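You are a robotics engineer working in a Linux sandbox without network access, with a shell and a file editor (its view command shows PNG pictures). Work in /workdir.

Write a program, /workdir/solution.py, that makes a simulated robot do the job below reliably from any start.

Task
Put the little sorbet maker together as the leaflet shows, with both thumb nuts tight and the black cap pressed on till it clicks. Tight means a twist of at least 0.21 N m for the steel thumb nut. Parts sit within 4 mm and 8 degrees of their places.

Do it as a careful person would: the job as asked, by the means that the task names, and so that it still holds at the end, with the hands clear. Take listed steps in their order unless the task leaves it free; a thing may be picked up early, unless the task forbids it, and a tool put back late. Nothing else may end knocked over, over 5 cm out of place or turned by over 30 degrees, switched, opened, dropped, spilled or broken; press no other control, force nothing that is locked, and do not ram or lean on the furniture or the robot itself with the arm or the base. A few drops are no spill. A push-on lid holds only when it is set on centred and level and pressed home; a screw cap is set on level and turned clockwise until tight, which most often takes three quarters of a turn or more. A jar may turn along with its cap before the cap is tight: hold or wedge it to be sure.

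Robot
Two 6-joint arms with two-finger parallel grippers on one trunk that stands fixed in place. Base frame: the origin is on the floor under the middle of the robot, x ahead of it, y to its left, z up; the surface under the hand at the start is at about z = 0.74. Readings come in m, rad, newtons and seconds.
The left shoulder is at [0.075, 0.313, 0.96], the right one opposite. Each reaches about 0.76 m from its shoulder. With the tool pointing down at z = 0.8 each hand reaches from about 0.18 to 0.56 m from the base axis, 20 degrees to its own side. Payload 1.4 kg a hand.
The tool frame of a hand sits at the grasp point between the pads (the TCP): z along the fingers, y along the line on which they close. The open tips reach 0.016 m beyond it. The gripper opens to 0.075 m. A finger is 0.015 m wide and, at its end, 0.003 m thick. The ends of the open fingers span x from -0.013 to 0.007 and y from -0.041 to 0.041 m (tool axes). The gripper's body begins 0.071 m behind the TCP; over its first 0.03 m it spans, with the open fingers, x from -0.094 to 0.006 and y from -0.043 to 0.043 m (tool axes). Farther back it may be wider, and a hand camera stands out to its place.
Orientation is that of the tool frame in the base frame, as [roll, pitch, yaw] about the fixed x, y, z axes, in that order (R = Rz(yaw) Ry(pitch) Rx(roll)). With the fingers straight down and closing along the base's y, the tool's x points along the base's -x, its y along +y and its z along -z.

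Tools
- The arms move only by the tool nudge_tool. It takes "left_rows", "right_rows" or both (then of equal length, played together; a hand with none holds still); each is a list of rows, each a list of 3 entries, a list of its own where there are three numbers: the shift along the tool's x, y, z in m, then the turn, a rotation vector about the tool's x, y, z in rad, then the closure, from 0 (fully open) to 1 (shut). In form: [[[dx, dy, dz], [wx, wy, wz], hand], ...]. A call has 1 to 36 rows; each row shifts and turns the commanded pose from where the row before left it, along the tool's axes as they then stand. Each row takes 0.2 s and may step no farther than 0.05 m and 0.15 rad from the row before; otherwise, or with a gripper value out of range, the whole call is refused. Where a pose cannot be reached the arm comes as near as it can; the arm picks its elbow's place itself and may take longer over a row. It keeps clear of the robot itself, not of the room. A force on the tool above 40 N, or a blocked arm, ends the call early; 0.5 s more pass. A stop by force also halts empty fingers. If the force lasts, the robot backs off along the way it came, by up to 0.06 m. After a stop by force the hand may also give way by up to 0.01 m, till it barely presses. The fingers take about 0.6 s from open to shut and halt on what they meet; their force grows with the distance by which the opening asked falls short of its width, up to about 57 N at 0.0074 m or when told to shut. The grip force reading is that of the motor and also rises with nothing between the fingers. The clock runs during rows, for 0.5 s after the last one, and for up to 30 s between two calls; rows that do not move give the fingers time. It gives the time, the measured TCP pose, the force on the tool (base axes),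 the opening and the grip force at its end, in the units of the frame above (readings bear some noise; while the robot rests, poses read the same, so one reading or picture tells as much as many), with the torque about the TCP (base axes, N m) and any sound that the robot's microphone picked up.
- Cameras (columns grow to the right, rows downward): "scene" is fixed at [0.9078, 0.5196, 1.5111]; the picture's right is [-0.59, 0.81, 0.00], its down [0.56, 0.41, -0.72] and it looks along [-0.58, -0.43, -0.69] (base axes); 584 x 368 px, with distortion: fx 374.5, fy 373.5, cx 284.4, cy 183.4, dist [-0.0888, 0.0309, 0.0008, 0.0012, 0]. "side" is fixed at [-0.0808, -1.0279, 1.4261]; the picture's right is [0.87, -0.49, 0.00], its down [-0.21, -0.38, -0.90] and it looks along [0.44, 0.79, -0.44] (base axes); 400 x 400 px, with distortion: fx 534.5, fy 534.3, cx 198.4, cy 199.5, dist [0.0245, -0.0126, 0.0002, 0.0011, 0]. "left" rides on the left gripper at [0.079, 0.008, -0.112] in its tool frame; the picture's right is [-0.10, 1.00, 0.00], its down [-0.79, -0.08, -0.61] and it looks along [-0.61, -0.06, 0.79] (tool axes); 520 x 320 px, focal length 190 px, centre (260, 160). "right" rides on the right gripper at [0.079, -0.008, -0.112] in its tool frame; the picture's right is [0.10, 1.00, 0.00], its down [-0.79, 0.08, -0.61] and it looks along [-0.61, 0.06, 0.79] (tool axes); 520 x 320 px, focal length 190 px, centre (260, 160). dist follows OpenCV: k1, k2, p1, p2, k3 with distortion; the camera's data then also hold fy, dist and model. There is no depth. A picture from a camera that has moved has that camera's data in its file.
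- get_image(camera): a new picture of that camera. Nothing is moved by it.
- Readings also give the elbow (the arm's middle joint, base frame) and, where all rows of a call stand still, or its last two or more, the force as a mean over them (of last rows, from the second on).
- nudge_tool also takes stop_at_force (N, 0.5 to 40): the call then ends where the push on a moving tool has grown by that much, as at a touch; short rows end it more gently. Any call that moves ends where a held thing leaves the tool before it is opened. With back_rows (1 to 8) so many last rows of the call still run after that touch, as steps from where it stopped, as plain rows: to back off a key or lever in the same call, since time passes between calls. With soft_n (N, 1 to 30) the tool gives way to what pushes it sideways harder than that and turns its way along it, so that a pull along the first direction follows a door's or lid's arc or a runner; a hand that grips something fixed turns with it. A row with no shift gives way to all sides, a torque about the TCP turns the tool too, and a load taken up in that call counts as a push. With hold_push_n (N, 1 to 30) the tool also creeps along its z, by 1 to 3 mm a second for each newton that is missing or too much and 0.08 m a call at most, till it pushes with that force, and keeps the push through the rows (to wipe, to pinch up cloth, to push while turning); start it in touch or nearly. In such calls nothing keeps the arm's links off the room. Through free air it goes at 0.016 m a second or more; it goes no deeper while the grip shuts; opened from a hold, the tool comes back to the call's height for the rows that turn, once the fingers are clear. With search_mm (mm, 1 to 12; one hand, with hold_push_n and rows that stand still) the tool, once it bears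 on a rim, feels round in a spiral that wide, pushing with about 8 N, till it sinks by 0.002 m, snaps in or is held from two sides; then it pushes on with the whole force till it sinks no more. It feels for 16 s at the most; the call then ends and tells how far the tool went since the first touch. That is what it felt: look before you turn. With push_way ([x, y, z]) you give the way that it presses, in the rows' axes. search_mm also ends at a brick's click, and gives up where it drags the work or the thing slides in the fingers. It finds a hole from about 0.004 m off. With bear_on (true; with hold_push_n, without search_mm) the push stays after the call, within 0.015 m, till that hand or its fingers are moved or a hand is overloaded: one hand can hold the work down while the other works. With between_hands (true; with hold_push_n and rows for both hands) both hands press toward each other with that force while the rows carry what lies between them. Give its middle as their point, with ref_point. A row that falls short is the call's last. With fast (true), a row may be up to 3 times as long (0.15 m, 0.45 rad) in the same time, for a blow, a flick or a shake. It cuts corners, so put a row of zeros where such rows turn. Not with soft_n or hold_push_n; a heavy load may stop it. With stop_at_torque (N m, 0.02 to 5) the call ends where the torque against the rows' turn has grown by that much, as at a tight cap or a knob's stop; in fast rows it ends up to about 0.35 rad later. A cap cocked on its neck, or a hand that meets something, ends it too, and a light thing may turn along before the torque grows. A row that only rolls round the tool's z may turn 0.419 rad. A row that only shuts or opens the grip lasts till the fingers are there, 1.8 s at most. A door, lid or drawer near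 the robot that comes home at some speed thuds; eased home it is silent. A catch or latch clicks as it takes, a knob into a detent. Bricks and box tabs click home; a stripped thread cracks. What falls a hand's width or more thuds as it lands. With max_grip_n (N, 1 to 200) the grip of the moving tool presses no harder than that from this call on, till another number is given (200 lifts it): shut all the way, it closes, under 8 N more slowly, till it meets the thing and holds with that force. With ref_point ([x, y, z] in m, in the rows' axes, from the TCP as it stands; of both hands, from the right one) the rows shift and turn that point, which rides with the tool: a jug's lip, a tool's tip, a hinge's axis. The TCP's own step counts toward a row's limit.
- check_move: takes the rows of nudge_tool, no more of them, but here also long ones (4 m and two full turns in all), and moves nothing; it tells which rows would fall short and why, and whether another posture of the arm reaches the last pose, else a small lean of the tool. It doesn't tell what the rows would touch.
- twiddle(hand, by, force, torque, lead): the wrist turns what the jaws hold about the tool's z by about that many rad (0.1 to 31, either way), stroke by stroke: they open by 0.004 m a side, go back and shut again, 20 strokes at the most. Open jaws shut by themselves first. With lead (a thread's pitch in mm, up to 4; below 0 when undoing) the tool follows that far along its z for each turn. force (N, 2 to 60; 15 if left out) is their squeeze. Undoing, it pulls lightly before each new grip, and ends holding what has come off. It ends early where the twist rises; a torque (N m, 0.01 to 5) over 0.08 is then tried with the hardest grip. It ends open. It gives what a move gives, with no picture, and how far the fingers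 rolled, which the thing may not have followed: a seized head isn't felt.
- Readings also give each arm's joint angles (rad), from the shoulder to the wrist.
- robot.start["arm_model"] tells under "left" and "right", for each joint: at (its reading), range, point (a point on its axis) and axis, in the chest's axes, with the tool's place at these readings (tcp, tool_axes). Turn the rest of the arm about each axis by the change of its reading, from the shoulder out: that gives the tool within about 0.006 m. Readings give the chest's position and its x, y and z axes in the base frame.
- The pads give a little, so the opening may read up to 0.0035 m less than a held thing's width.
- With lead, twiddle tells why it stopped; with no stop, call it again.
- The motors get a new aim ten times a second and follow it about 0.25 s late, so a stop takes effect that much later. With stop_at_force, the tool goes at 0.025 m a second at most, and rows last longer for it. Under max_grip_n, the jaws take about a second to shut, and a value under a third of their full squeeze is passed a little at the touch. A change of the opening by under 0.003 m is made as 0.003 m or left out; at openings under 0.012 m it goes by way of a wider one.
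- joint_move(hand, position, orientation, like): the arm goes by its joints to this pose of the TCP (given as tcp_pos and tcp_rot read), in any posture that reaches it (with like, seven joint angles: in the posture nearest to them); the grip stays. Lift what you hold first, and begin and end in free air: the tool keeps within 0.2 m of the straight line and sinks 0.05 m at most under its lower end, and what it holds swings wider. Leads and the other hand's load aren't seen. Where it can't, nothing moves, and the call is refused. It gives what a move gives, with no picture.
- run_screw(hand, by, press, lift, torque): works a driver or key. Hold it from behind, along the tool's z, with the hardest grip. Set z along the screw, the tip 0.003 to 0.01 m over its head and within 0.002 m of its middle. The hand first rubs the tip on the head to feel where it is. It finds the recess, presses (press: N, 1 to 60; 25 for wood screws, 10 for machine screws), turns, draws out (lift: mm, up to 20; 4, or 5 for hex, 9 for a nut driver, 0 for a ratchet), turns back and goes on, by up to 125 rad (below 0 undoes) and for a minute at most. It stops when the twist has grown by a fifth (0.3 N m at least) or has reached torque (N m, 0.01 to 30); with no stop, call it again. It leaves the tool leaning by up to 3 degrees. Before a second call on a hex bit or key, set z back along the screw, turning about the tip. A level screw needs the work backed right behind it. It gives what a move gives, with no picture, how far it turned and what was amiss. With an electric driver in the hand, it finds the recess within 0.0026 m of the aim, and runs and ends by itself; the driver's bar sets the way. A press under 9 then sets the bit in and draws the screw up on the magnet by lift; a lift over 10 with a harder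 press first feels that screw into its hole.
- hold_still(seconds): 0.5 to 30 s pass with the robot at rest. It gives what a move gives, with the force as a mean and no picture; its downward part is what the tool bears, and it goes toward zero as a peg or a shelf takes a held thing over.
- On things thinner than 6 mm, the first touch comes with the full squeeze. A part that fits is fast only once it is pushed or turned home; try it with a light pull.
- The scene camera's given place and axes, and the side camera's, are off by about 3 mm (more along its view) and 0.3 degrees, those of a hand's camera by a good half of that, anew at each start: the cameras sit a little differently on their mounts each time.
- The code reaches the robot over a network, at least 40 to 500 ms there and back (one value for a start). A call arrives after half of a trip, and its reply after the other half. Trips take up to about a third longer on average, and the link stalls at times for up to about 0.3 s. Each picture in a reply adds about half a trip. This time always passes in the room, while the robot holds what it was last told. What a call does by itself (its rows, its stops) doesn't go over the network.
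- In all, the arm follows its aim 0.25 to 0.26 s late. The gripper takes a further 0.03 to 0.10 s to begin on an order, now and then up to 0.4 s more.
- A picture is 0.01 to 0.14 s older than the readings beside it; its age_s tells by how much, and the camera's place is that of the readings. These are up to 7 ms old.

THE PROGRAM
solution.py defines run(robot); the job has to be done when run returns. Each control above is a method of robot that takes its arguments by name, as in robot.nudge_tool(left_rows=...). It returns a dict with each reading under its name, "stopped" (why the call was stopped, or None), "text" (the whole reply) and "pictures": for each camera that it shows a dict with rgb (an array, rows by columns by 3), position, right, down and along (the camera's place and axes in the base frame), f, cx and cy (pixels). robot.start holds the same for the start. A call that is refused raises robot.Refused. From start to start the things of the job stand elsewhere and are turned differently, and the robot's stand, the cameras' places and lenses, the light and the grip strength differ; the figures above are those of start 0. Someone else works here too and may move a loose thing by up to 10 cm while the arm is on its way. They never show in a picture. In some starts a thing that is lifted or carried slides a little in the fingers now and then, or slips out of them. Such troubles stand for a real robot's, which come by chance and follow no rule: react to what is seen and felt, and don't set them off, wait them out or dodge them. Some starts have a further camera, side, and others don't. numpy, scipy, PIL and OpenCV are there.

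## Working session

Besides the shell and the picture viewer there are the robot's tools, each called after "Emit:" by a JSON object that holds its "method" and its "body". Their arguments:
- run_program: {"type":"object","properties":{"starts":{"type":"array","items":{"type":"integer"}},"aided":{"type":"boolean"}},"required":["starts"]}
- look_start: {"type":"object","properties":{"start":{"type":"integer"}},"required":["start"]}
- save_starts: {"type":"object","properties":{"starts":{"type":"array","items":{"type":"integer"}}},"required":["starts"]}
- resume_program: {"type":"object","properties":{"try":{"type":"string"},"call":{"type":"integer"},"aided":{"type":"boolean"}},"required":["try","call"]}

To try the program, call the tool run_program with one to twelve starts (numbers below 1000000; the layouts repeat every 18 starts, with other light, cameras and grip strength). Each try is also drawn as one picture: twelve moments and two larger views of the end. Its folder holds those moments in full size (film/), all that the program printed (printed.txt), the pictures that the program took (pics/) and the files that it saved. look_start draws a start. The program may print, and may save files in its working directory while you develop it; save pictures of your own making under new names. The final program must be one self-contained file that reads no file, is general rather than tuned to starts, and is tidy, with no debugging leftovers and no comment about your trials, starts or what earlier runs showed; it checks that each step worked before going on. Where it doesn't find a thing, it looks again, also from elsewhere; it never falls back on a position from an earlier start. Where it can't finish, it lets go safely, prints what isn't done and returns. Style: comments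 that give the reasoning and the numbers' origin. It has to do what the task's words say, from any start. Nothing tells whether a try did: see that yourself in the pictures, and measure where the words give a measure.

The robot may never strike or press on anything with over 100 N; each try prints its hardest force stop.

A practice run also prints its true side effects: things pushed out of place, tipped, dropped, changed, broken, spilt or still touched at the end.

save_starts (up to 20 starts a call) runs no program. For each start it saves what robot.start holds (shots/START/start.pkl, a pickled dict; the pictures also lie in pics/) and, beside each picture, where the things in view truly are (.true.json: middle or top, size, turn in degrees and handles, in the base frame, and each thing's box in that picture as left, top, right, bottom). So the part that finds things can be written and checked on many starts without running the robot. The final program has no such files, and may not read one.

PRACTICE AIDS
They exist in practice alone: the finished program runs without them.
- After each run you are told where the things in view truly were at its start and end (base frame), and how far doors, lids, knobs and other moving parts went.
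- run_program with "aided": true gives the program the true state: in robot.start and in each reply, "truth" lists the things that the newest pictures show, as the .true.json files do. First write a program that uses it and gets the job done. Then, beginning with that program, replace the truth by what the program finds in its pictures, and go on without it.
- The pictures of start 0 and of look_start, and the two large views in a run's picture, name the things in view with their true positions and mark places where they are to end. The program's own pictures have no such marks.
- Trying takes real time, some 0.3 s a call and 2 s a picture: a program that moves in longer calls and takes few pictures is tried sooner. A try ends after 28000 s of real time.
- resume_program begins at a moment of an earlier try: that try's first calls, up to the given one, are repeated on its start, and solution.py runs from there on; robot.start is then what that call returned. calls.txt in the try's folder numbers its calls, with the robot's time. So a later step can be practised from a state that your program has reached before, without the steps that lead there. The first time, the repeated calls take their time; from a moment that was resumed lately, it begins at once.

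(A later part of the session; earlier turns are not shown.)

```bash
cd /workdir; sed -n 390,600p runs/019_start25/log.txt | cut -c1-210 | sed 's/; the commanded pose.*//'
```

```text
nut left 8.1 direct True width 28.9 pitch 42 t 907.7
  sighted nut [0.4, 0.1, 0.1, -0.1, -0.2, -20.0] 0.78 52
[80]  sighted pail [0.8, 0.5, 0.5, 0.9, -0.0, 1.5] 0.7 272
[81]  sighted nut [0.3, 1.4, -0.1, -0.3, -0.6, -8.6] 0.77 133
[82]   arrive [-1.1, -0.2, 0.2, 2.2, 2.8, 2.1] [-1.1, -4.0, 3.9, 0.8, 3.9, -2.2] [0.1, -0.7, -1.5, -1.5, 0.9, -0.2]
  at pick [0.2, 0.2, 0.4] [-0.2, -0.2, -0.4, 3.4, 1.6, 1.1]
  closed [-0.1, -0.2, -0.3, 6.6, -1.5, -2.9] 0.0245 54.0
  lifted [-0.0, -0.6, -1.9, 1.8, 0.3, -3.5] 0.0245 [-0.7, 0.0, -4.0]
      T 410 nut [0.466, 0.337, 0.79] 134.0 0 [0.781, 0.799]
  grip [0.1, -0.0, -0.4, -1.4, -0.4, 0.1] 0.79 33 0.0245
[83]      T 412 nut [0.416, 0.006, 0.978] 175.0 0 [0.969, 0.987]
  sighted pail [-1.0, -1.0, 0.0, -2.5, 2.9, -3.0] 0.62 314
[84]  grip [0.1, 0.0, -0.0, -0.3, -4.2, 0.1] 0.74 33 0.0245
[85]  observer options 50 [ 0.04  0.19  0.28  0.39  0.95 -1.12] [0.1, -270.8, 46.5] 1.8
      T 416 nut [0.457, -0.04, 0.966] 176.0 0 [0.957, 0.975]
  grip [0.1, 0.2, 0.1, 0.3, -3.7, -0.1] 0.65 34 0.0245
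[86]  sighted pail [-0.4, -0.3, 0.0, -3.7, -0.1, -3.8] 0.55 169
[87]  measured nut [1.2, -0.0, -0.3, 0.4, -1.5, -0.0] 0.62 51 [-100.2, -1.9, 218.5, -10.6, 1.6, -1.1]
  measured pail [0.1, 0.1, -0.0, -1.1, 0.9, 2.0] 0.63 502 ([467.0, 62.4, 739.1], 1.4, [0.5, 1.9, -0.8, 1.4, -0.0, -1.5])
  measured can [-0.1, 0.8, -0.0, -1.7, 0.7, 2.0] 0.71 24 [-0.2, -0.7, 14.0, -0.4, 0.5, -556.9]
  measured dasher [-0.0, 0.6, -0.2, -1.7, 0.7, 6.5] 0.62 72 [-0.3, -0.4, 17.8, -0.3, 0.6, 2.1]
  measured lid [0.3, 0.6, 0.5, -0.5, 0.9, 1.9] 0.54 133 [1.1, -2.3, 142.5, 0.8, -0.1, -2876.7]
  measured bridge [0.6, 0.7, 0.0, -1.4, 1.4, 5.7] 0.79 349 [-0.4, -0.8, 172.1, 0.4, 0.3, 2.9]
  measured nut [0.1, 0.4, -0.1, -1.1, 0.9, 11.2] 0.62 40 [98.0, 0.1, 184.0, -0.0, 0.0, -948.8]
[88]   arrive [0.0, 0.4, -0.4, 2.1, -1.2, -0.0] [-0.1, -0.8, 3.1, -2.2, 2.1, 1.3] [0.4, -0.0, -1.8, -1.4, 1.3, -0.7]
      T 419 nut [0.456, -0.037, 0.949] 176.0 1 [0.94, 0.958]
  grip [0.2, 0.0, -0.0, 0.2, -2.3, 0.0] 0.76 34 0.0245
[89]  sighted pail [-0.3, -1.2, 0.1, -4.1, 0.3, -3.8] 0.52 251
[90]  measured nut [-0.2, 0.0, 0.1, 0.3, -1.1, 0.3] 0.73 50 [-97.0, -0.1, 201.3, -4.4, -3.4, 1.9]
  measured pail [0.2, 0.1, -0.1, -1.7, 1.1, 2.6] 0.6 584 ([467.0, 61.8, 739.1], 2.0, [0.2, 1.4, -0.4, 0.4, 0.2, -2.1])
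  measured can [-0.0, 0.9, -0.1, -2.5, 0.8, 2.7] 0.72 31 [-0.1, -0.7, 14.0, -0.5, 0.6, -556.9]
  measured dasher [-0.1, 0.5, -0.2, -2.4, 0.7, 7.1] 0.56 57 [-0.3, -0.3, 17.9, -0.4, 0.6, 2.1]
  measured lid [0.3, 0.7, 0.6, -1.1, 1.1, 2.5] 0.59 210 [1.1, -2.2, 142.6, 0.9, -0.0, -2876.7]
  measured bridge [0.7, 0.8, -0.0, -1.9, 1.3, 7.0] 0.78 344 [-0.3, -0.8, 172.1, 0.2, 0.1, 3.5]
  measured nut [0.1, 0.5, -0.2, -1.7, 1.1, 10.8] 0.61 34 [98.0, 0.1, 184.1, -0.0, -0.0, -949.8]
[91]    trim [[0.1, 1.1]] [4.3]
    trim [[1.8, -0.4]] [5.5]
    trim [[1.6, -1.5]] [5.2]
    trim [[0.3, -0.3]] [4.2]
    trim [[-0.2, -0.3]] [4.2]
    trim [[-0.1, 0.9]] [4.2]
    trim [[-0.5, 1.4]] [4.0]
    trim [[0.8, 1.0]] [3.9]
    trim [[-0.8, -0.5]] [4.0]
  dip pail 197.0 [[-0.9, -1.2, 0.2]] [-2.8, 2.9, 1.7]
  felt [-0.2, 0.2, -5.5, 1.4, 4.6, 6.0]
  sink pail 197.0 -5.5
   stroke 0 0 60 h 191.3 [-0.8, -0.7, 3.2, -4.0, 4.0, -5.5] off [-0.1, -0.0, -0.7] tq [-90.0, -30.0, 90.0] open 0.0248 23.2
      T 436 dasher [0.463, 0.061, 0.856] 89.0 0 [0.758, 0.954]
      T 436 lid [0.463, 0.06, 0.895] -103.0 0 [0.882, 0.909]
      T 436 nut [0.455, -0.038, 0.939] 116.0 0 [0.93, 0.948]
      T 436 nut [0.468, 0.158, 0.932] 4.0 0 [0.923, 0.941]
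   stroke 1 0 60 h 191.1 [1.9, -4.9, -0.6, -18.2, -9.0, -3.9] off [0.9, -5.2, 5.0] tq [-80.0, 50.0, 20.0] open 0.0248 15.6
      T 439 nut [0.455, -0.038, 0.939] 56.0 0 [0.93, 0.948]
   stroke 2 0 60 h 190.9 [3.1, -7.0, 0.8, -13.1, -2.7, -9.6] off [0.8, -3.1, 4.8] tq [-180.0, -10.0, 120.0] open 0.0248 16.2
      T 442 nut [0.455, -0.038, 0.939] -4.0 0 [0.93, 0.948]
   stroke 3 -1 60 h 190.6 [1.7, -3.7, 1.2, -19.4, -1.5, -12.0] off [1.3, -4.3, 3.7] tq [-150.0, 30.0, 150.0] open 0.0249 15.8
      T 445 nut [0.455, -0.038, 0.939] -64.0 0 [0.93, 0.948]
   stroke 4 -1 60 h 190.4 [1.7, -3.8, 2.1, -21.2, -7.7, -3.9] off [1.0, -5.0, 3.9] tq [-20.0, 90.0, 50.0] open 0.0249 16.2
      T 448 nut [0.455, -0.038, 0.938] -124.0 0 [0.929, 0.947]
   stroke 5 0 60 h 190.2 [2.6, -4.6, -1.0, -13.4, -4.2, -9.9] off [0.8, -3.8, 4.3] tq [-190.0, 10.0, 80.0] open 0.0248 16.2
      T 451 nut [0.455, -0.038, 0.938] 176.0 0 [0.929, 0.947]
   stroke 6 0 60 h 190.0 [1.5, -7.8, 4.4, -22.7, -5.1, -9.8] off [0.9, -4.8, 5.1] tq [10.0, 60.0, 60.0] open 0.0248 15.7
      T 454 nut [0.455, -0.038, 0.938] 116.0 0 [0.929, 0.947]
   stroke 7 0 60 h 189.8 [0.9, -3.3, -3.7, -12.5, -1.7, -7.7] off [1.0, -4.4, 4.5] tq [-170.0, 50.0, 100.0] open 0.0248 15.9
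      T 457 nut [0.455, -0.038, 0.938] 56.0 0 [0.929, 0.947]
   stroke 8 0 60 h 189.6 [2.8, -4.7, -0.8, -14.8, -6.1, -5.9] off [1.0, -4.0, 4.5] tq [-180.0, 70.0, 100.0] open 0.0248 16.6
      T 460 bridge [0.462, 0.06, 0.917] -94.0 0 [0.911, 0.923]
      T 460 nut [0.455, -0.038, 0.938] -4.0 0 [0.929, 0.947]
   stroke 9 0 60 h 189.4 [2.3, -1.6, -3.8, -16.7, -7.8, -8.1] off [1.4, -5.2, 4.4] tq [-140.0, -20.0, 80.0] open 0.0248 16.8
      T 463 nut [0.455, -0.038, 0.937] -64.0 0 [0.928, 0.946]
   stroke 10 0 60 h 189.2 [3.2, -3.3, -5.4, -10.4, -9.4, -3.2] off [1.0, -4.4, 5.1] tq [-70.0, 30.0, 80.0] open 0.0248 16.6
      T 466 nut [0.455, -0.038, 0.937] -124.0 0 [0.928, 0.946]
   stroke 11 0 60 h 189.0 [1.7, -1.4, -4.0, -12.8, -5.5, -5.4] off [1.0, -4.6, 3.8] tq [-160.0, 70.0, 90.0] open 0.0249 16.8
      T 469 nut [0.455, -0.038, 0.937] 176.0 0 [0.928, 0.946]
   stroke 12 0 60 h 188.8 [1.5, -11.8, 17.6, -34.0, -1.6, -10.4] off [0.7, -3.8, 3.4] tq [-80.0, 120.0, 80.0] open 0.0249 16.2
      T 472 nut [0.455, -0.038, 0.937] 116.0 0 [0.928, 0.946]
   stroke 13 0 61 h 188.6 [2.8, -0.4, -9.2, -6.9, -9.9, 3.5] off [1.2, -4.5, 4.7] tq [-160.0, -100.0, 130.0] open 0.0248 16.2
      T 475 nut [0.455, -0.038, 0.937] 55.0 0 [0.928, 0.946]
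   stroke 14 1 60 h 188.3 [4.2, -3.7, 0.9, -18.7, -12.3, -1.7] off [1.2, -4.4, 4.1] tq [-170.0, -60.0, 60.0] open 0.0249 16.3
      T 478 nut [0.455, -0.038, 0.936] -4.0 0 [0.927, 0.945]
   stroke 15 0 61 h 188.1 [4.1, -1.2, -6.7, -9.3, -14.3, 4.3] off [1.1, -4.5, 4.6] tq [-40.0, -50.0, 30.0] open 0.0248 16.0
      T 481 nut [0.455, -0.038, 0.936] -65.0 0 [0.927, 0.945]
   stroke 16 1 61 h 187.9 [2.8, -2.5, -4.7, -10.9, -12.0, 1.7] off [0.7, -4.7, 4.6] tq [-10.0, 20.0, 110.0] open 0.0248 16.1
      T 484 pail [0.461, 0.06, 0.838] -94.0 0 [0.74, 0.937]
      T 484 nut [0.455, -0.038, 0.936] -125.0 0 [0.927, 0.945]
   stroke 17 1 60 h 187.7 [1.5, -4.6, -0.9, -16.9, -6.2, -5.9] off [1.0, -4.8, 4.8] tq [-120.0, 90.0, 120.0] open 0.0248 16.3
      T 487 nut [0.455, -0.038, 0.936] 176.0 0 [0.927, 0.945]
   stroke 18 0 60 h 187.5 [2.0, -4.5, 0.3, -17.2, -9.0, -1.8] off [0.7, -4.7, 4.4] tq [-60.0, -10.0, 90.0] open 0.0248 16.3
      T 490 nut [0.455, -0.038, 0.936] 116.0 0 [0.927, 0.945]
   stroke 19 0 60 h 187.3 [3.1, -1.0, -7.9, -8.3, -8.8, -2.7] off [1.2, -4.4, 4.6] tq [-120.0, -130.0, 90.0] open 0.0248 16.2
      T 493 can [0.462, 0.061, 0.821] -34.0 0 [0.754, 0.889]
      T 493 nut [0.455, -0.038, 0.935] 56.0 0 [0.926, 0.944]
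   stroke 20 0 60 h 187.1 [1.7, -7.7, 5.9, -25.1, -6.0, -8.4] off [1.0, -4.9, 4.8] tq [-140.0, 50.0, 70.0] open 0.0248 16.9
      T 496 nut [0.455, -0.038, 0.935] -4.0 0 [0.926, 0.944]
   stroke 21 0 61 h 186.9 [4.2, -4.9, -1.2, -15.7, -14.6, 0.3] off [0.9, -4.6, 5.1] tq [-30.0, 80.0, 60.0] open 0.0248 15.5
      T 499 nut [0.455, -0.038, 0.935] -65.0 0 [0.926, 0.944]
   stroke 22 1 61 h 186.7 [3.3, 1.5, -7.7, -6.5, -11.9, 3.6] off [0.7, -4.2, 3.2] tq [-130.0, -100.0, 110.0] open 0.0249 16.1
      T 502 nut [0.455, -0.038, 0.935] -125.0 0 [0.926, 0.944]
   stroke 23 1 60 h 186.5 [2.5, -2.2, -3.9, -12.3, -8.5, -5.6] off [0.8, -4.6, 4.2] tq [-200.0, 0.0, 110.0] open 0.0248 15.6
      T 505 nut [0.455, -0.038, 0.934] 176.0 0 [0.925, 0.943]
   stroke 24 0 60 h 186.3 [2.5, -3.8, -0.8, -14.1, -10.8, -3.6] off [0.3, -4.6, 4.2] tq [-220.0, -40.0, 60.0] open 0.0248 16.2
      T 508 nut [0.455, -0.038, 0.934] 115.0 0 [0.925, 0.943]
   stroke 25 1 60 h 186.1 [3.2, -4.4, -0.5, -13.8, -10.7, -1.7] off [0.5, -4.2, 4.3] tq [-150.0, 20.0, 80.0] open 0.0248 16.3
      T 511 nut [0.455, -0.038, 0.934] 55.0 0 [0.925, 0.943]
   stroke 26 1 60 h 185.9 [3.4, -2.2, -4.4, -14.1, -11.9, -5.5] off [1.1, -5.0, 4.8] tq [20.0, 60.0, 80.0] open 0.0247 16.3
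      T 514 nut [0.454, -0.038, 0.934] -4.0 0 [0.925, 0.943]
   stroke 27 0 60 h 185.6 [2.6, -3.2, -1.0, -12.6, -6.2, -3.0] off [0.7, -3.8, 3.6] tq [-40.0, -30.0, 120.0] open 0.0249 15.9
      T 517 nut [0.454, -0.038, 0.934] -64.0 0 [0.925, 0.943]
   stroke 28 0 60 h 185.4 [4.5, -4.3, -0.1, -15.4, -13.6, 0.4] off [0.9, -4.2, 4.4] tq [50.0, -40.0, 90.0] open 0.0248 16.3
      T 520 nut [0.454, -0.038, 0.933] -125.0 0 [0.924, 0.942]
   stroke 29 1 60 h 185.2 [3.2, -5.5, 4.5, -23.3, -11.2, -8.0] off [0.8, -4.9, 4.2] tq [10.0, 40.0, 140.0] open 0.0248 16.0
      T 523 nut [0.454, -0.038, 0.933] 176.0 0 [0.924, 0.942]
   stroke 30 0 60 h 185.0 [4.1, -8.8, 8.1, -24.6, -13.9, -2.1] off [0.6, -4.4, 4.7] tq [-180.0, 0.0, 30.0] open 0.0248 16.0
      T 526 nut [0.454, -0.038, 0.933] 115.0 0 [0.924, 0.942]
   stroke 31 1 60 h 184.8 [3.1, -7.1, 7.7, -26.3, -13.1, -4.9] off [0.6, -5.0, 4.2] tq [-130.0, -10.0, 60.0] open 0.0248 16.0
      T 529 nut [0.454, -0.038, 0.933] 55.0 0 [0.924, 0.942]
   stroke 32 0 60 h 184.6 [3.8, -8.7, 9.2, -30.6, -15.8, -2.9] off [1.0, -5.4, 5.1] tq [-100.0, -10.0, 70.0] open 0.0247 16.5
      T 532 nut [0.454, -0.038, 0.933] -5.0 0 [0.924, 0.942]
   stroke 33 1 60 h 184.4 [2.7, -8.3, 7.9, -25.3, -12.9, -5.2] off [0.3, -5.0, 4.6] tq [-250.0, 10.0, 60.0] open 0.0248 15.9
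      T 535 nut [0.454, -0.038, 0.932] -64.0 0 [0.923, 0.941]
   stroke 34 0 60 h 184.2 [4.3, -8.7, 10.6, -30.8, -16.9, -4.9] off [0.7, -5.2, 4.6] tq [-80.0, -60.0, 80.0] open 0.0248 16.1
      T 538 nut [0.454, -0.038, 0.932] -124.0 0 [0.923, 0.941]
   stroke 35 1 60 h 184.0 [3.8, -11.9, 14.2, -34.3, -11.9, -13.0] off [0.7, -4.9, 5.1] tq [-150.0, 80.0, 140.0] open 0.0248 16.2
      T 541 nut [0.454, -0.038, 0.932] 176.0 0 [0.923, 0.941]
   >> 1337.8 stopped in row 4 (left hand): the torque grew by the amount asked
   stroke 36 0 5 h 184.0 [-0.4, 0.3, -1.5, 0.7, -1.0, 1.3] off [1.9, -3.0, 5.0] tq [-50.0, -170.0, 0.0] open 0.0248 16.5
  tighten grip 20 axis [0.7, -0.1, -0.7]
      T 544 nut [0.454, -0.038, 0.932] 171.0 0 [0.923, 0.941]
    tight 1.0 0.2 work -0.05 [-0.2, 6.9, -2.1, 15.4, -7.4, 13.1] tq [-30.0, -70.0, 170.0] [-0.3, -0.1, 0.2] open 0.0248 15.5
    tight 2.5 1.0 work 0.38 [1.1, 3.3, 4.7, 8.5, -15.4, 23.1] tq [-20.0, 10.0, 260.0] [2.8, -4.9, 1.8] open 0.0248 16.2
      T 548 nut [0.469, 0.158, 0.932] 4.0 0 [0.923, 0.941]
    tight 4.0 2.2 work 0.51 [1.5, 2.1, 6.5, 6.0, -16.8, 28.3] tq [-100.0, -110.0, 320.0] [-0.1, -2.7, 1.1] open 0.0248 16.3
    tight 5.5 3.9 work 0.30 [0.9, 4.2, 2.5, 11.4, -14.1, 24.9] tq [90.0, 80.0, 300.0] [3.4, -5.1, 2.5] open 0.0249 16.1
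      T 551 nut [0.454, -0.038, 0.932] 168.0 0 [0.923, 0.941]
    tight 7.0 4.7 work 0.82 [3.6, -0.2, 10.3, 2.1, -24.0, 36.9] tq [-110.0, -40.0, 360.0] [-0.8, -3.0, 0.9] open 0.0249 15.6
    tight 8.5 6.0 work 0.85 [4.8, 0.4, 9.5, 3.0, -27.5, 39.3] tq [30.0, 180.0, 370.0] [2.5, -4.7, 1.9] open 0.0249 17.1
      T 554 nut [0.454, -0.038, 0.932] 166.0 0 [0.923, 0.941]
    tight 10.0 7.7 work 0.78 [3.9, -0.3, 9.5, 4.0, -23.5, 35.3] tq [-30.0, -40.0, 430.0] [-0.1, -2.1, 0.5] open 0.025 17.0
    tight 11.5 9.1 work 0.88 [3.9, -1.0, 12.2, 1.1, -23.4, 36.6] tq [80.0, 120.0, 430.0] [2.4, -5.6, 1.7] open 0.0251 18.2
      T 557 nut [0.454, -0.038, 0.932] 164.0 0 [0.923, 0.941]
    tight 13.0 10.7 work 0.68 [4.1, 2.0, 7.4, 4.8, -22.1, 35.6] tq [60.0, 110.0, 390.0] [2.9, -4.5, 1.6] open 0.0254 19.0
    tight 14.5 12.0 work 0.74 [3.9, 1.7, 8.4, 3.7, -21.5, 38.1] tq [100.0, 90.0, 440.0] [1.7, -5.8, 2.6] open 0.0254 19.7
      T 560 nut [0.454, -0.038, 0.932] 163.0 0 [0.923, 0.941]
    tight 16.0 13.5 work 0.85 [3.0, -0.1, 12.2, -0.0, -18.2, 39.2] tq [130.0, 90.0, 460.0] [1.8, -4.4, 2.4] open 0.0256 20.7
    tight 17.5 14.7 work 0.57 [3.5, 3.7, 2.7, 11.5, -20.6, 44.7] tq [20.0, 140.0, 430.0] [1.1, -3.8, 1.0] open 0.0257 21.2
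      T 563 nut [0.454, -0.038, 0.932] 162.0 0 [0.923, 0.941]
    tight 19.0 16.3 work 0.77 [4.4, 1.3, 8.2, 6.3, -22.1, 41.6] tq [60.0, 190.0, 460.0] [2.5, -5.1, 2.7] open 0.0259 22.7
    tight 20.5 17.9 work 0.69 [3.1, 1.2, 7.8, 8.3, -18.2, 40.1] tq [90.0, 200.0, 460.0] [2.6, -4.5, 1.9] open 0.0261 22.9
      T 566 nut [0.454, -0.038, 0.932] 161.0 0 [0.923, 0.941]
      T 568 can [0.462, 0.061, 0.821] -35.0 0 [0.754, 0.889]
  seat [3.3, -3.2, 4.2, -25.2, -13.8, -387.6] [-2.0, 0.4, -0.3]
  sighted pail [-0.4, 0.4, -0.7, 0.1, 0.2, -3.6] 0.44 95
[92]Trouble: the pail is not where it was t 1362.1
  locate pail 0.02 [-1.2, -0.9, -0.3, 6.3, 3.6, -7.3] 0.5270521857699582
[93]nut right 4.0 direct True width 28.9 pitch 60 t 1405.5
  sighted nut [-7.9, 0.4, -2.3, 23.8, -3.0, 109.6] 0.73 95
[94]  sighted pail [0.2, 1.9, 0.1, -2.0, -0.0, 1.0] 0.67 119
[95]  sighted nut [0.6, 1.7, -1.2, 0.8, -0.9, 18.2] 0.77 176
[96]   arrive [0.3, -0.8, -0.7, -0.2, 6.3, -3.3] [-2.3, 2.0, -3.2, 6.2, 0.7, 3.0] [-0.2, 1.1, -1.3, -0.5, -1.4, -0.7]
  at pick [-0.0, 0.6, -1.0] [0.0, -0.6, 1.0, 2.6, 1.8, -3.9]
  closed [0.8, -0.7, 1.3, 4.0, -5.1, -4.8] 0.0245 54.4
  lifted [-4.0, -3.7, -32.5, -38.1, 54.3, -2.4] 0.0245 [7.6, 7.0, -14.4]
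      T 597 pail [0.46, 0.057, 0.838] -96.0 0 [0.74, 0.937]
      T 597 can [0.461, 0.058, 0.821] -36.0 0 [0.754, 0.889]
      T 597 dasher [0.461, 0.058, 0.856] 87.0 0 [0.758, 0.954]
      T 597 lid [0.462, 0.057, 0.895] -105.0 0 [0.882, 0.909]
      T 597 bridge [0.461, 0.057, 0.917] -96.0 0 [0.911, 0.923]
      T 597 nut [0.449, -0.04, 0.932] 161.0 0 [0.923, 0.941]
      T 597 nut [0.47, 0.154, 0.932] 2.0 0 [0.923, 0.941]
  grip [-0.1, 0.1, -1.5, 2.1, -1.2, 0.8] 0.8 32 0.0245
[97]      T 599 pail [0.387, -0.085, 0.854] -74.0 56 [0.697, 1.011]
      T 599 can [0.388, -0.098, 0.843] -12.0 56 [0.759, 0.927]
      T 599 dasher [0.387, -0.069, 0.862] 104.0 55 [0.773, 0.952]
      T 599 lid [0.386, -0.036, 0.884] -94.0 56 [0.836, 0.932]
      T 599 bridge [0.385, -0.02, 0.898] -74.0 56 [0.801, 0.995]
      T 599 nut [0.399, -0.061, 0.987] -151.0 56 [0.966, 1.008]
      T 599 nut [0.369, 0.046, 0.826] 12.0 56 [0.808, 0.844]
  sighted pail [-3.2, -5.2, -1.3, 1.7, 0.2, 12.4] 0.22 287
[98]Trouble: the pail is not where it was t 1430.2
Trouble: the right arm did not get where it was sent (None) t 1439.2
Trouble: the right arm did not get where it was sent (None) t 1444.1
   >> 1448.0 stopped in row 8 (right hand): the force on the tool passed its limit at 40 N (the readings are from after the stop)
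   >> 1448.9 None ['stops so far: 1, the hardest at 40 N'] ['stops so far']
   >> 1449.7 None ['stops so far: 1, the hardest at 40 N'] ['stops so far']
Trouble: the right arm did not get where it was sent (stopped in row 8 (right hand): the force on the tool passed its limit at 40 N (the readings are from after the stop)
   >> 1450.5 None ['stops so far: 1, the hardest at 40 N'] ['stops so far']
   >> 1453.2 None ['stops so far: 1, the hardest at 40 N'] ['stops so far']
   >> 1455.8 None ['stops so far: 1, the hardest at 40 N'] ['stops so far']
   >> 1456.7 None ['stops so far: 1, the hardest at 40 N'] ['stops so far']
Trouble: the right arm did not get where it was sent (None) t 1456.7
   >> 1457.5 None ['stops so far: 1, the hardest at 40 N'] ['stops so far']
   >> 1458.3 None ['stops so far: 1, the hardest at 40 N'] ['stops so far']
   >> 1460.8 None ['stops so far: 1, the hardest at 40 N'] ['stops so far']
   >> 1461.6 None ['stops so far: 1, the hardest at 40 N'] ['stops so far']
Trouble: the right arm did not get where it was sent (None) t 1461.6
   >> 1462.5 None ['stops so far: 1, the hardest at 40 N'] ['stops so far']
   >> 1463.3 None ['stops so far: 1, the hardest at 40 N'] ['stops so far']
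   >> 1465.5 None ['stops so far: 1, the hardest at 40 N'] ['stops so far']
   >> 1466.4 None ['stops so far: 1, the hardest at 40 N'] ['stops so far']
Trouble: the right arm did not get where it was sent (None) t 1466.4
   >> 1467.2 None ['stops so far: 1, the hardest at 40 N'] ['stops so far']
   >> 1468.0 None ['stops so far: 1, the hardest at 40 N'] ['stops so far']
FAILED the right arm did not get where it was sent (None)
   >> 1470.5 None ['stops so far: 1, the hardest at 40 N'] ['stops so far']
   >> 1471.4 None ['stops so far: 1, the hardest at 40 N'] ['stops so far']
Traceback (most recent call last):
  File "solution.py", line 2307, in run
    for a in J.arms: J.park(a)
                     ~~~~~~^^^
  File "solution.py", line 1584, in park
```

```bash
cd /workdir; sed -n 68,137p runs/019_start25/log.txt | cut -c1-190 | sed 's/; the commanded pose.*//'; echo; sed -n 59,131p runs/019_start30/log.txt | cut -c1-190 | sed 's/; the commanded pose.*//'
```

```text
dasher right 0.2 direct True width 12.0 pitch 48 t 229.2
  sighted dasher [-3.2, -0.9, -0.2, -1.8, -2.1, -12.1] 0.65 288
[15]  sighted dasher [0.3, 0.1, -0.0, -1.4, -1.4, -0.8] 0.64 421
[16]   arrive [-1.3, -0.1, -1.2, 3.2, 3.8, 4.2] [-3.0, 0.8, 3.2, 3.2, 6.5, -5.5] [-1.2, 0.5, -0.7, 3.9, 0.4, -0.4]
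  at pick [1.4, -0.3, 1.4] [-0.4, 0.8, -1.3, 2.0, 14.5, 4.0]
  closed [0.2, -0.4, -1.6, -3.3, 13.5, -0.7] 0.0111 53.7
  lifted [-1.0, -0.2, -1.0, -1.6, 4.9, -0.3] 0.0111 [-0.8, 0.7, -3.4]
      T 109 dasher [0.347, -0.221, 0.876] 115.0 0 [0.778, 0.974]
  grip [-0.9, -0.4, 0.4, 2.5, -4.2, 6.8] 0.72 369 0.0111
[17]      T 111 dasher [0.417, 0.018, 1.054] 87.0 1 [0.955, 1.152]
  sighted pail [3.0, 0.3, -0.2, 0.4, 0.3, 12.4] 0.57 109
[18]  grip [-0.3, 0.2, 0.1, -1.1, 5.5, -1.1] 0.67 369 0.0111
[19]  observer options 50 [-0.05  0.41 -0.27  1.38 -0.27 -0.69] [-125.2, 150.0, 224.2] 0.9
      T 115 dasher [0.459, 0.061, 1.003] 88.0 3 [0.902, 1.103]
  grip [1.1, 1.5, -2.8, 20.1, -26.7, 11.8] 0.65 356 0.0111
[20]  sighted pail [0.4, 0.4, -0.3, 0.2, 0.3, -0.1] 0.59 119
[21]  measured dasher [0.4, 0.3, -0.7, -1.0, 0.8, 1.5] 0.48 825 [2.0, 3.6, 167.0, -20.4, -21.1, 9.5]
  measured pail [0.4, 0.4, -0.3, -0.2, 1.1, -0.0] 0.67 689 ([469.4, 62.1, 738.1], 1.1, [1.4, 0.8, -0.8, -1.9, -2.4, 4.2])
  measured can [0.8, 0.7, -0.2, -0.4, 1.6, -0.0] 0.72 125 [-0.6, -1.4, 14.1, 0.4, 0.3, -557.0]
[22]   arrive [0.2, -1.4, -2.4, -6.1, 4.3, -1.5] [-1.6, 1.5, 3.6, 1.9, -1.1, -1.3] [-0.9, 1.0, -0.6, 1.9, -0.6, -0.1]
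  sink can 135.0 0.7
  felt [2.8, -2.1, 1.4, -1.2, -4.1, 0.7]
  sink can 135.0 0.6
  observer options 50 [ 0.04  0.06  0.58  0.37 -0.68 -1.35] [-135.1, 124.4, 173.1] 0.9
      T 124 dasher [0.465, 0.059, 1.005] 87.0 2 [0.906, 1.104]
  grip [1.0, 0.3, 0.1, 2.9, -9.4, 1.6] 0.66 358 0.0111
[23]  sighted pail [-0.2, 0.8, -0.2, -0.1, 0.3, -3.6] 0.58 115
[24]  measured dasher [0.4, 0.2, 0.0, 0.5, -2.4, -2.0] 0.46 820 [-1.4, -2.6, 169.6, -17.3, -2.1, -5.1]
  measured pail [0.1, -0.2, 0.1, 1.1, 0.3, 3.5] 0.69 601 ([469.4, 62.8, 738.1], 1.2, [1.3, 2.0, -1.8, -3.0, -3.2, -1.8])
  measured can [0.4, 0.1, 0.2, 0.8, 0.7, 3.6] 0.81 129 [-0.6, -1.3, 14.1, 0.3, 0.4, -557.0]
[25]   arrive [-0.3, -0.3, -1.7, -3.4, 5.4, 3.1] [-0.9, 3.3, -1.9, 4.5, 3.6, -2.2] [-0.8, 0.8, -1.0, 1.7, -0.5, -0.0]
  sink can 135.0 1.1
  felt [0.1, 0.0, 1.4, -3.8, -4.0, 4.8]
  sink can 135.0 0.4
Trouble: the dasher does not go in t 303.1
      T 137 can [0.463, 0.06, 0.821] -33.0 0 [0.754, 0.889]
      T 137 dasher [0.34, -0.152, 0.873] 135.0 1 [0.775, 0.972]
  grip [0.6, 0.6, -0.3, 3.2, -2.5, 1.6] 0.67 359 0.0111
[26]      T 141 dasher [0.339, -0.149, 0.838] 135.0 0 [0.74, 0.936]
  sighted dasher [-0.7, 0.4, -0.8, 0.7, 0.4, -23.7] 0.64 134
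[27]dasher left 0.2 direct True width 12.0 pitch 48 t 310.1
  sighted dasher [1.3, 3.4, 0.6, -0.7, 0.9, 17.9] 0.65 257
[28]  sighted pail [-3.4, -2.2, 0.7, -2.9, 1.7, -4.9] 0.71 539
[29]  sighted dasher [0.2, -0.5, -0.1, -0.4, 0.8, 2.3] 0.66 389
[30]   arrive [-0.6, 0.3, 0.8, -3.1, 1.6, -0.6] [-0.0, -4.4, 3.7, -0.9, -2.5, -1.2] [-0.6, 0.9, -1.6, -0.1, -0.7, -1.7]
  at pick [0.8, 0.9, -0.9] [-0.8, -0.2, -0.2, -3.2, 1.4, -1.6]
  closed [-1.1, -0.6, -0.7, -4.5, 0.4, -2.2] 0.0112 54.5
  lifted [1.0, -0.7, -2.3, -2.6, -0.7, 3.0] 0.0112 [-0.1, 1.9, -4.6]
      T 154 dasher [0.339, -0.149, 0.87] 135.0 0 [0.772, 0.968]
  grip [-0.3, -0.8, -0.6, -4.1, 0.4, -0.8] 0.63 333 0.0112
[31]      T 156 dasher [0.332, 0.112, 1.058] 86.0 20 [0.95, 1.167]
  sighted pail [1.4, 0.1, -0.4, -0.3, 0.8, -1.3] 0.7 234
[32]  grip [0.3, 0.2, -0.1, -5.0, -5.7, -4.0] 0.63 332 0.0112
[33]  observer options 50 [ 0.56 -0.03  0.64  0.27 -0.03  1.39] [-215.4, -89.6, 129.1] 1.0
      T 160 dasher [0.463, 0.057, 1.006] 87.0 1 [0.908, 1.105]
  grip [-0.0, -0.1, 0.1, 2.8, 4.0, 3.3] 0.64 335 0.0112
[34]  sighted pail [0.8, -0.1, -0.1, -0.3, 0.4, -8.9] 0.61 61
[35]  measured dasher [0.3, -0.7, 0.0, -3.7, -1.8, 0.5] 0.6 887 [-2.3, 0.5, 170.4, 5.3, 2.0, 11.1]
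  measured pail [-0.3, 0.8, -0.2, -1.2, 0.2, 0.7] 0.72 446 ([468.2, 61.6, 738.1], 1.2, [1.4, 0.6, -2.9, 5.7, -1.5, -4.2])
  measured can [-0.4, 1.5, -0.1, -1.9, 0.2, 0.7] 0.66 122 [-0.2, -0.8, 14.1, -0.2, 0.6, -557.0]
[36]   arrive [1.3, -0.4, -0.8, 0.1, 0.6, 1.7] [0.1, 4.7, -2.8, -2.1, 0.9, -1.5] [-0.4, 1.4, -1.7, -0.6, -0.3, -1.3]
  sink can 135.0 -6.7
  seat [3.2, 0.1, 1.4, -2.3, -6.5, 10.9] [0.4, 0.9, 2.6]
      T 167 dasher [0.465, 0.06, 0.856] 87.0 0 [0.758, 0.954]
  sighted pail [-1.0, -0.8, 0.7, 0.1, -0.1, 11.2] 0.78 249
[37]  measured dasher [-0.4, 0.6, -0.4, 4.5, 5.1, -3.6] 0.66 229 [1.4, -3.7, 18.0, -1.9, -1.4, -2.4]
  measured pail [-0.1, 0.2, 0.3, -0.3, 0.8, -1.5] 0.78 670 ([467.2, 61.1, 739.1], 0.8, [0.3, -0.1, -2.5, 4.1, -2.4, 0.4])
  measured can [-0.0, 0.7, 0.7, -1.0, 0.7, -1.4] 0.69 262 [-0.3, -1.0, 14.4, -0.4, 0.7, -557.0]
[38]  released at [1.4, -3.7, 0.0, -1.9, -1.4, -2.4]
== checkpoint 1dasher call 168 t 378.2 real 629

dasher right 0.1 direct True width 12.0 pitch 48 t 187.2
  sighted dasher [-0.2, -0.1, -0.1, 1.8, -0.4, -3.6] 0.59 243
[15]  sighted dasher [0.9, 0.2, -0.4, 0.3, 0.4, 3.2] 0.64 372
[16]   arrive [-0.4, -0.3, -0.2, -0.7, 3.2, 4.0] [-1.2, -0.3, 0.1, 1.5, 3.1, -4.6] [0.0, 2.5, -3.7, 3.1, -0.2, 0.2]
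  at pick [0.9, -0.2, 0.8] [-0.9, 0.2, -0.8, -2.0, 3.5, 2.5]
  closed [-1.0, -0.1, -1.7, -3.8, 4.4, 0.3] 0.0113 51.1
  lifted [0.8, 1.0, -2.3, -4.8, 2.7, -4.9] 0.0113 [-0.3, -0.4, -4.1]
      T 96 dasher [0.539, -0.319, 0.872] 91.0 0 [0.774, 0.97]
  grip [-0.2, -0.3, 0.7, -2.5, 0.7, 14.5] 0.63 399 0.0113
[17]      T 98 dasher [0.367, -0.063, 1.055] 166.0 18 [0.946, 1.165]
  sighted pail [-1.5, 1.0, 0.1, -0.2, -0.4, -3.2] 0.63 249
[18]  grip [0.5, -1.3, -0.1, 15.5, -34.9, -34.3] 0.58 391 0.011
  slid? [-0.2, 1.4, -3.4, -65.2, -22.9, -179.9] 0.47 371
[19]  observer options 50 [-0.33 -0.02  0.55  0.58 -0.25 -1.59] [-187.2, 60.6, 168.0] 1.0
      T 102 dasher [0.479, 0.019, 1.001] 169.0 1 [0.902, 1.1]
  grip [0.4, 0.7, -2.1, 21.2, -13.2, -2.6] 0.57 376 0.011
  slid? [-0.7, -0.7, -5.1, -19.5, 18.4, -7.5] 0.59 363
[20]  sighted pail [0.9, 0.2, 0.0, 0.1, 0.6, -6.0] 0.63 80
[21]  measured dasher [0.7, 1.2, 0.1, 15.1, -7.9, -1.6] 0.43 895 [0.6, -3.0, 167.0, -40.2, 14.2, 2.0]
  measured pail [-0.2, -0.3, 0.1, -0.0, 0.2, 1.0] 0.73 633 ([477.9, 17.1, 739.6], 0.2, [-1.0, 1.3, -1.5, -1.6, -6.2, -3.3])
  measured can [0.1, -0.4, 0.2, 0.1, 0.5, 1.0] 0.81 125 [-0.9, -1.1, 14.2, 0.4, -0.2, -2612.7]
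[22]   arrive [0.3, 1.1, -2.4, 2.4, 5.1, -1.3] [0.1, 4.2, 2.7, -5.0, 2.7, 4.4] [0.1, 1.6, -1.9, 2.5, -0.8, 0.6]
  sink can 135.0 -8.4
  seat [1.8, 2.2, 5.2, 4.4, -11.0, 4.0] [0.5, -0.5, 3.3]
      T 109 can [0.48, 0.017, 0.821] -82.0 0 [0.754, 0.889]
      T 109 dasher [0.481, 0.016, 0.856] 167.0 0 [0.758, 0.954]
  sighted pail [0.0, -0.3, -0.7, 0.1, 2.3, 4.8] 0.62 353
[23]  measured dasher [-0.5, -2.3, 0.3, -8.8, -2.1, -32.5] 0.39 242 [-1.0, -0.1, 24.3, 2.5, 14.8, -32.2]
  measured pail [-0.0, 0.3, -0.1, 0.4, 1.1, -1.1] 0.73 945 ([478.2, 17.0, 738.8], 1.2, [-1.0, -0.0, -1.9, -0.2, -5.7, -0.7])
  measured can [-0.0, 0.4, 0.5, 0.4, 0.7, -1.1] 0.75 263 [-0.6, -1.3, 14.6, -0.5, 0.1, -2612.7]
[24]  released at [-1.0, -0.1, 6.3, 2.5, 14.8, -32.2]
Trouble: the dasher does not sit right t 233.6
  locate dasher 0.02 [-13.4, 30.1, -6.9, 107.0, 64.9, 76.5] 0.5449802113974617
[25]dasher left 0.2 direct True width 12.0 pitch 48 t 272.8
  sighted dasher [1.9, -11.2, 0.4, 0.8, 8.8, 35.8] 0.55 136
[26]  sighted pail [0.1, 0.3, -0.7, -2.4, 0.9, 3.3] 0.81 305
[27]  sighted dasher [0.3, -2.2, 0.6, -8.6, -4.6, 20.0] 0.56 280
[28]   arrive [-1.4, 0.7, 0.3, 2.1, 2.9, 2.6] [-0.8, -3.7, 2.4, 4.3, 2.4, -2.4] [0.1, -1.0, 0.5, -0.8, 0.0, -0.6]
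  at pick [1.0, 0.4, -1.0] [-1.0, -0.4, 1.0, 0.7, 1.7, 3.6]
  closed [-1.1, -0.7, 0.7, 0.7, 1.7, 3.6] 0.0113 51.0
  lifted [0.3, 0.2, 0.4, -5.4, -6.8, 3.5] 0.0113 [-5.7, 2.7, -5.6]
      T 134 dasher [0.48, 0.015, 1.007] 167.0 1 [0.909, 1.106]
  grip [1.8, 0.2, -0.5, 24.0, -4.1, 0.6] 0.34 331 0.0113
  slid? [6.3, -8.2, 3.4, -50.8, -32.2, -188.7] 0.64 326
[29]      T 136 dasher [0.431, 0.045, 1.05] 172.0 3 [0.949, 1.15]
  sighted pail [0.9, -1.4, 0.3, -0.2, 0.2, 11.2] 0.66 106
[30]  grip [0.6, -0.6, -0.1, -5.1, -4.1, 2.3] 0.67 327 0.0113
[31]  observer options 50 [0.33 0.24 0.52 0.36 0.34 1.66] [-134.1, -79.5, 122.0] 0.8
      T 140 dasher [0.485, 0.009, 1.006] 173.0 3 [0.906, 1.107]
  grip [0.7, -0.9, -0.5, -3.7, -1.2, 5.5] 0.65 327 0.0113
[32]  sighted pail [-0.6, 0.6, 0.6, -0.3, -0.0, -5.4] 0.74 105
[33]  measured dasher [-0.0, -0.0, 0.1, -2.5, -2.6, -5.5] 0.39 784 [-5.7, 3.3, 171.2, 7.9, 18.3, 8.2]
  measured pail [0.1, 0.1, 0.1, -0.4, 0.1, -1.6] 0.58 599 ([478.9, 16.8, 739.1], 0.4, [-0.0, -1.1, -2.0, -1.1, -8.3, 5.0])
  measured can [0.0, 0.2, 0.3, -0.6, 0.4, -1.6] 0.67 144 [-0.6, -1.2, 14.2, 0.4, 0.3, -2612.7]
[34]   arrive [-0.2, 0.5, -2.7, 0.8, 5.6, -2.3] [1.8, 1.3, 6.3, -2.2, -4.4, 1.5] [0.5, 0.3, -1.3, -0.3, -0.7, -1.0]
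  sink can 135.0 0.9
  felt [2.6, -0.9, 2.5, -4.5, -8.2, 0.1]
  sink can 135.0 0.7
  observer options 50 [ 0.38  0.57 -0.53  1.33  0.01  0.41] [-136.1, -162.5, 190.0] 0.9
      T 149 dasher [0.483, 0.012, 1.007] 172.0 3 [0.906, 1.107]
  grip [0.9, -1.0, -0.6, -0.3, -1.1, 12.2] 0.67 328 0.0113
[35]  sighted pail [-1.2, -0.2, 0.4, -0.3, 0.3, -2.0] 0.76 113
[36]  measured dasher [0.6, -0.6, -0.5, -0.2, -0.5, 3.1] 0.44 849 [-4.6, 1.9, 169.8, 9.7, 12.2, 8.0]
  measured pail [0.0, -0.1, -0.0, 0.2, 0.9, 1.9] 0.65 736 ([477.8, 16.6, 739.5], 1.0, [-1.6, -0.7, -0.7, 1.9, -5.7, -0.5])
  measured can [-0.3, -0.0, -0.0, 0.1, 0.6, 1.9] 0.55 122 [-0.2, -1.2, 14.0, -0.5, 0.2, -2612.7]
[37]   arrive [0.4, -0.4, -1.9, 0.7, 5.6, 1.5] [0.2, 5.8, -3.3, 2.3, -0.9, -2.5] [0.3, 0.1, -1.9, -0.1, -0.2, -1.2]
  sink can 135.0 -0.5
  felt [2.0, -0.0, 0.9, -5.9, -6.1, 5.1]
  sink can 135.0 -0.3
Trouble: the dasher does not go in t 350.9
FAILED there is no room to set the dasher down
      T 163 can [0.479, 0.017, 0.821] -81.0 0 [0.754, 0.889]
      T 163 dasher [0.212, 0.525, 1.002] -93.0 16 [0.894, 1.11]
```

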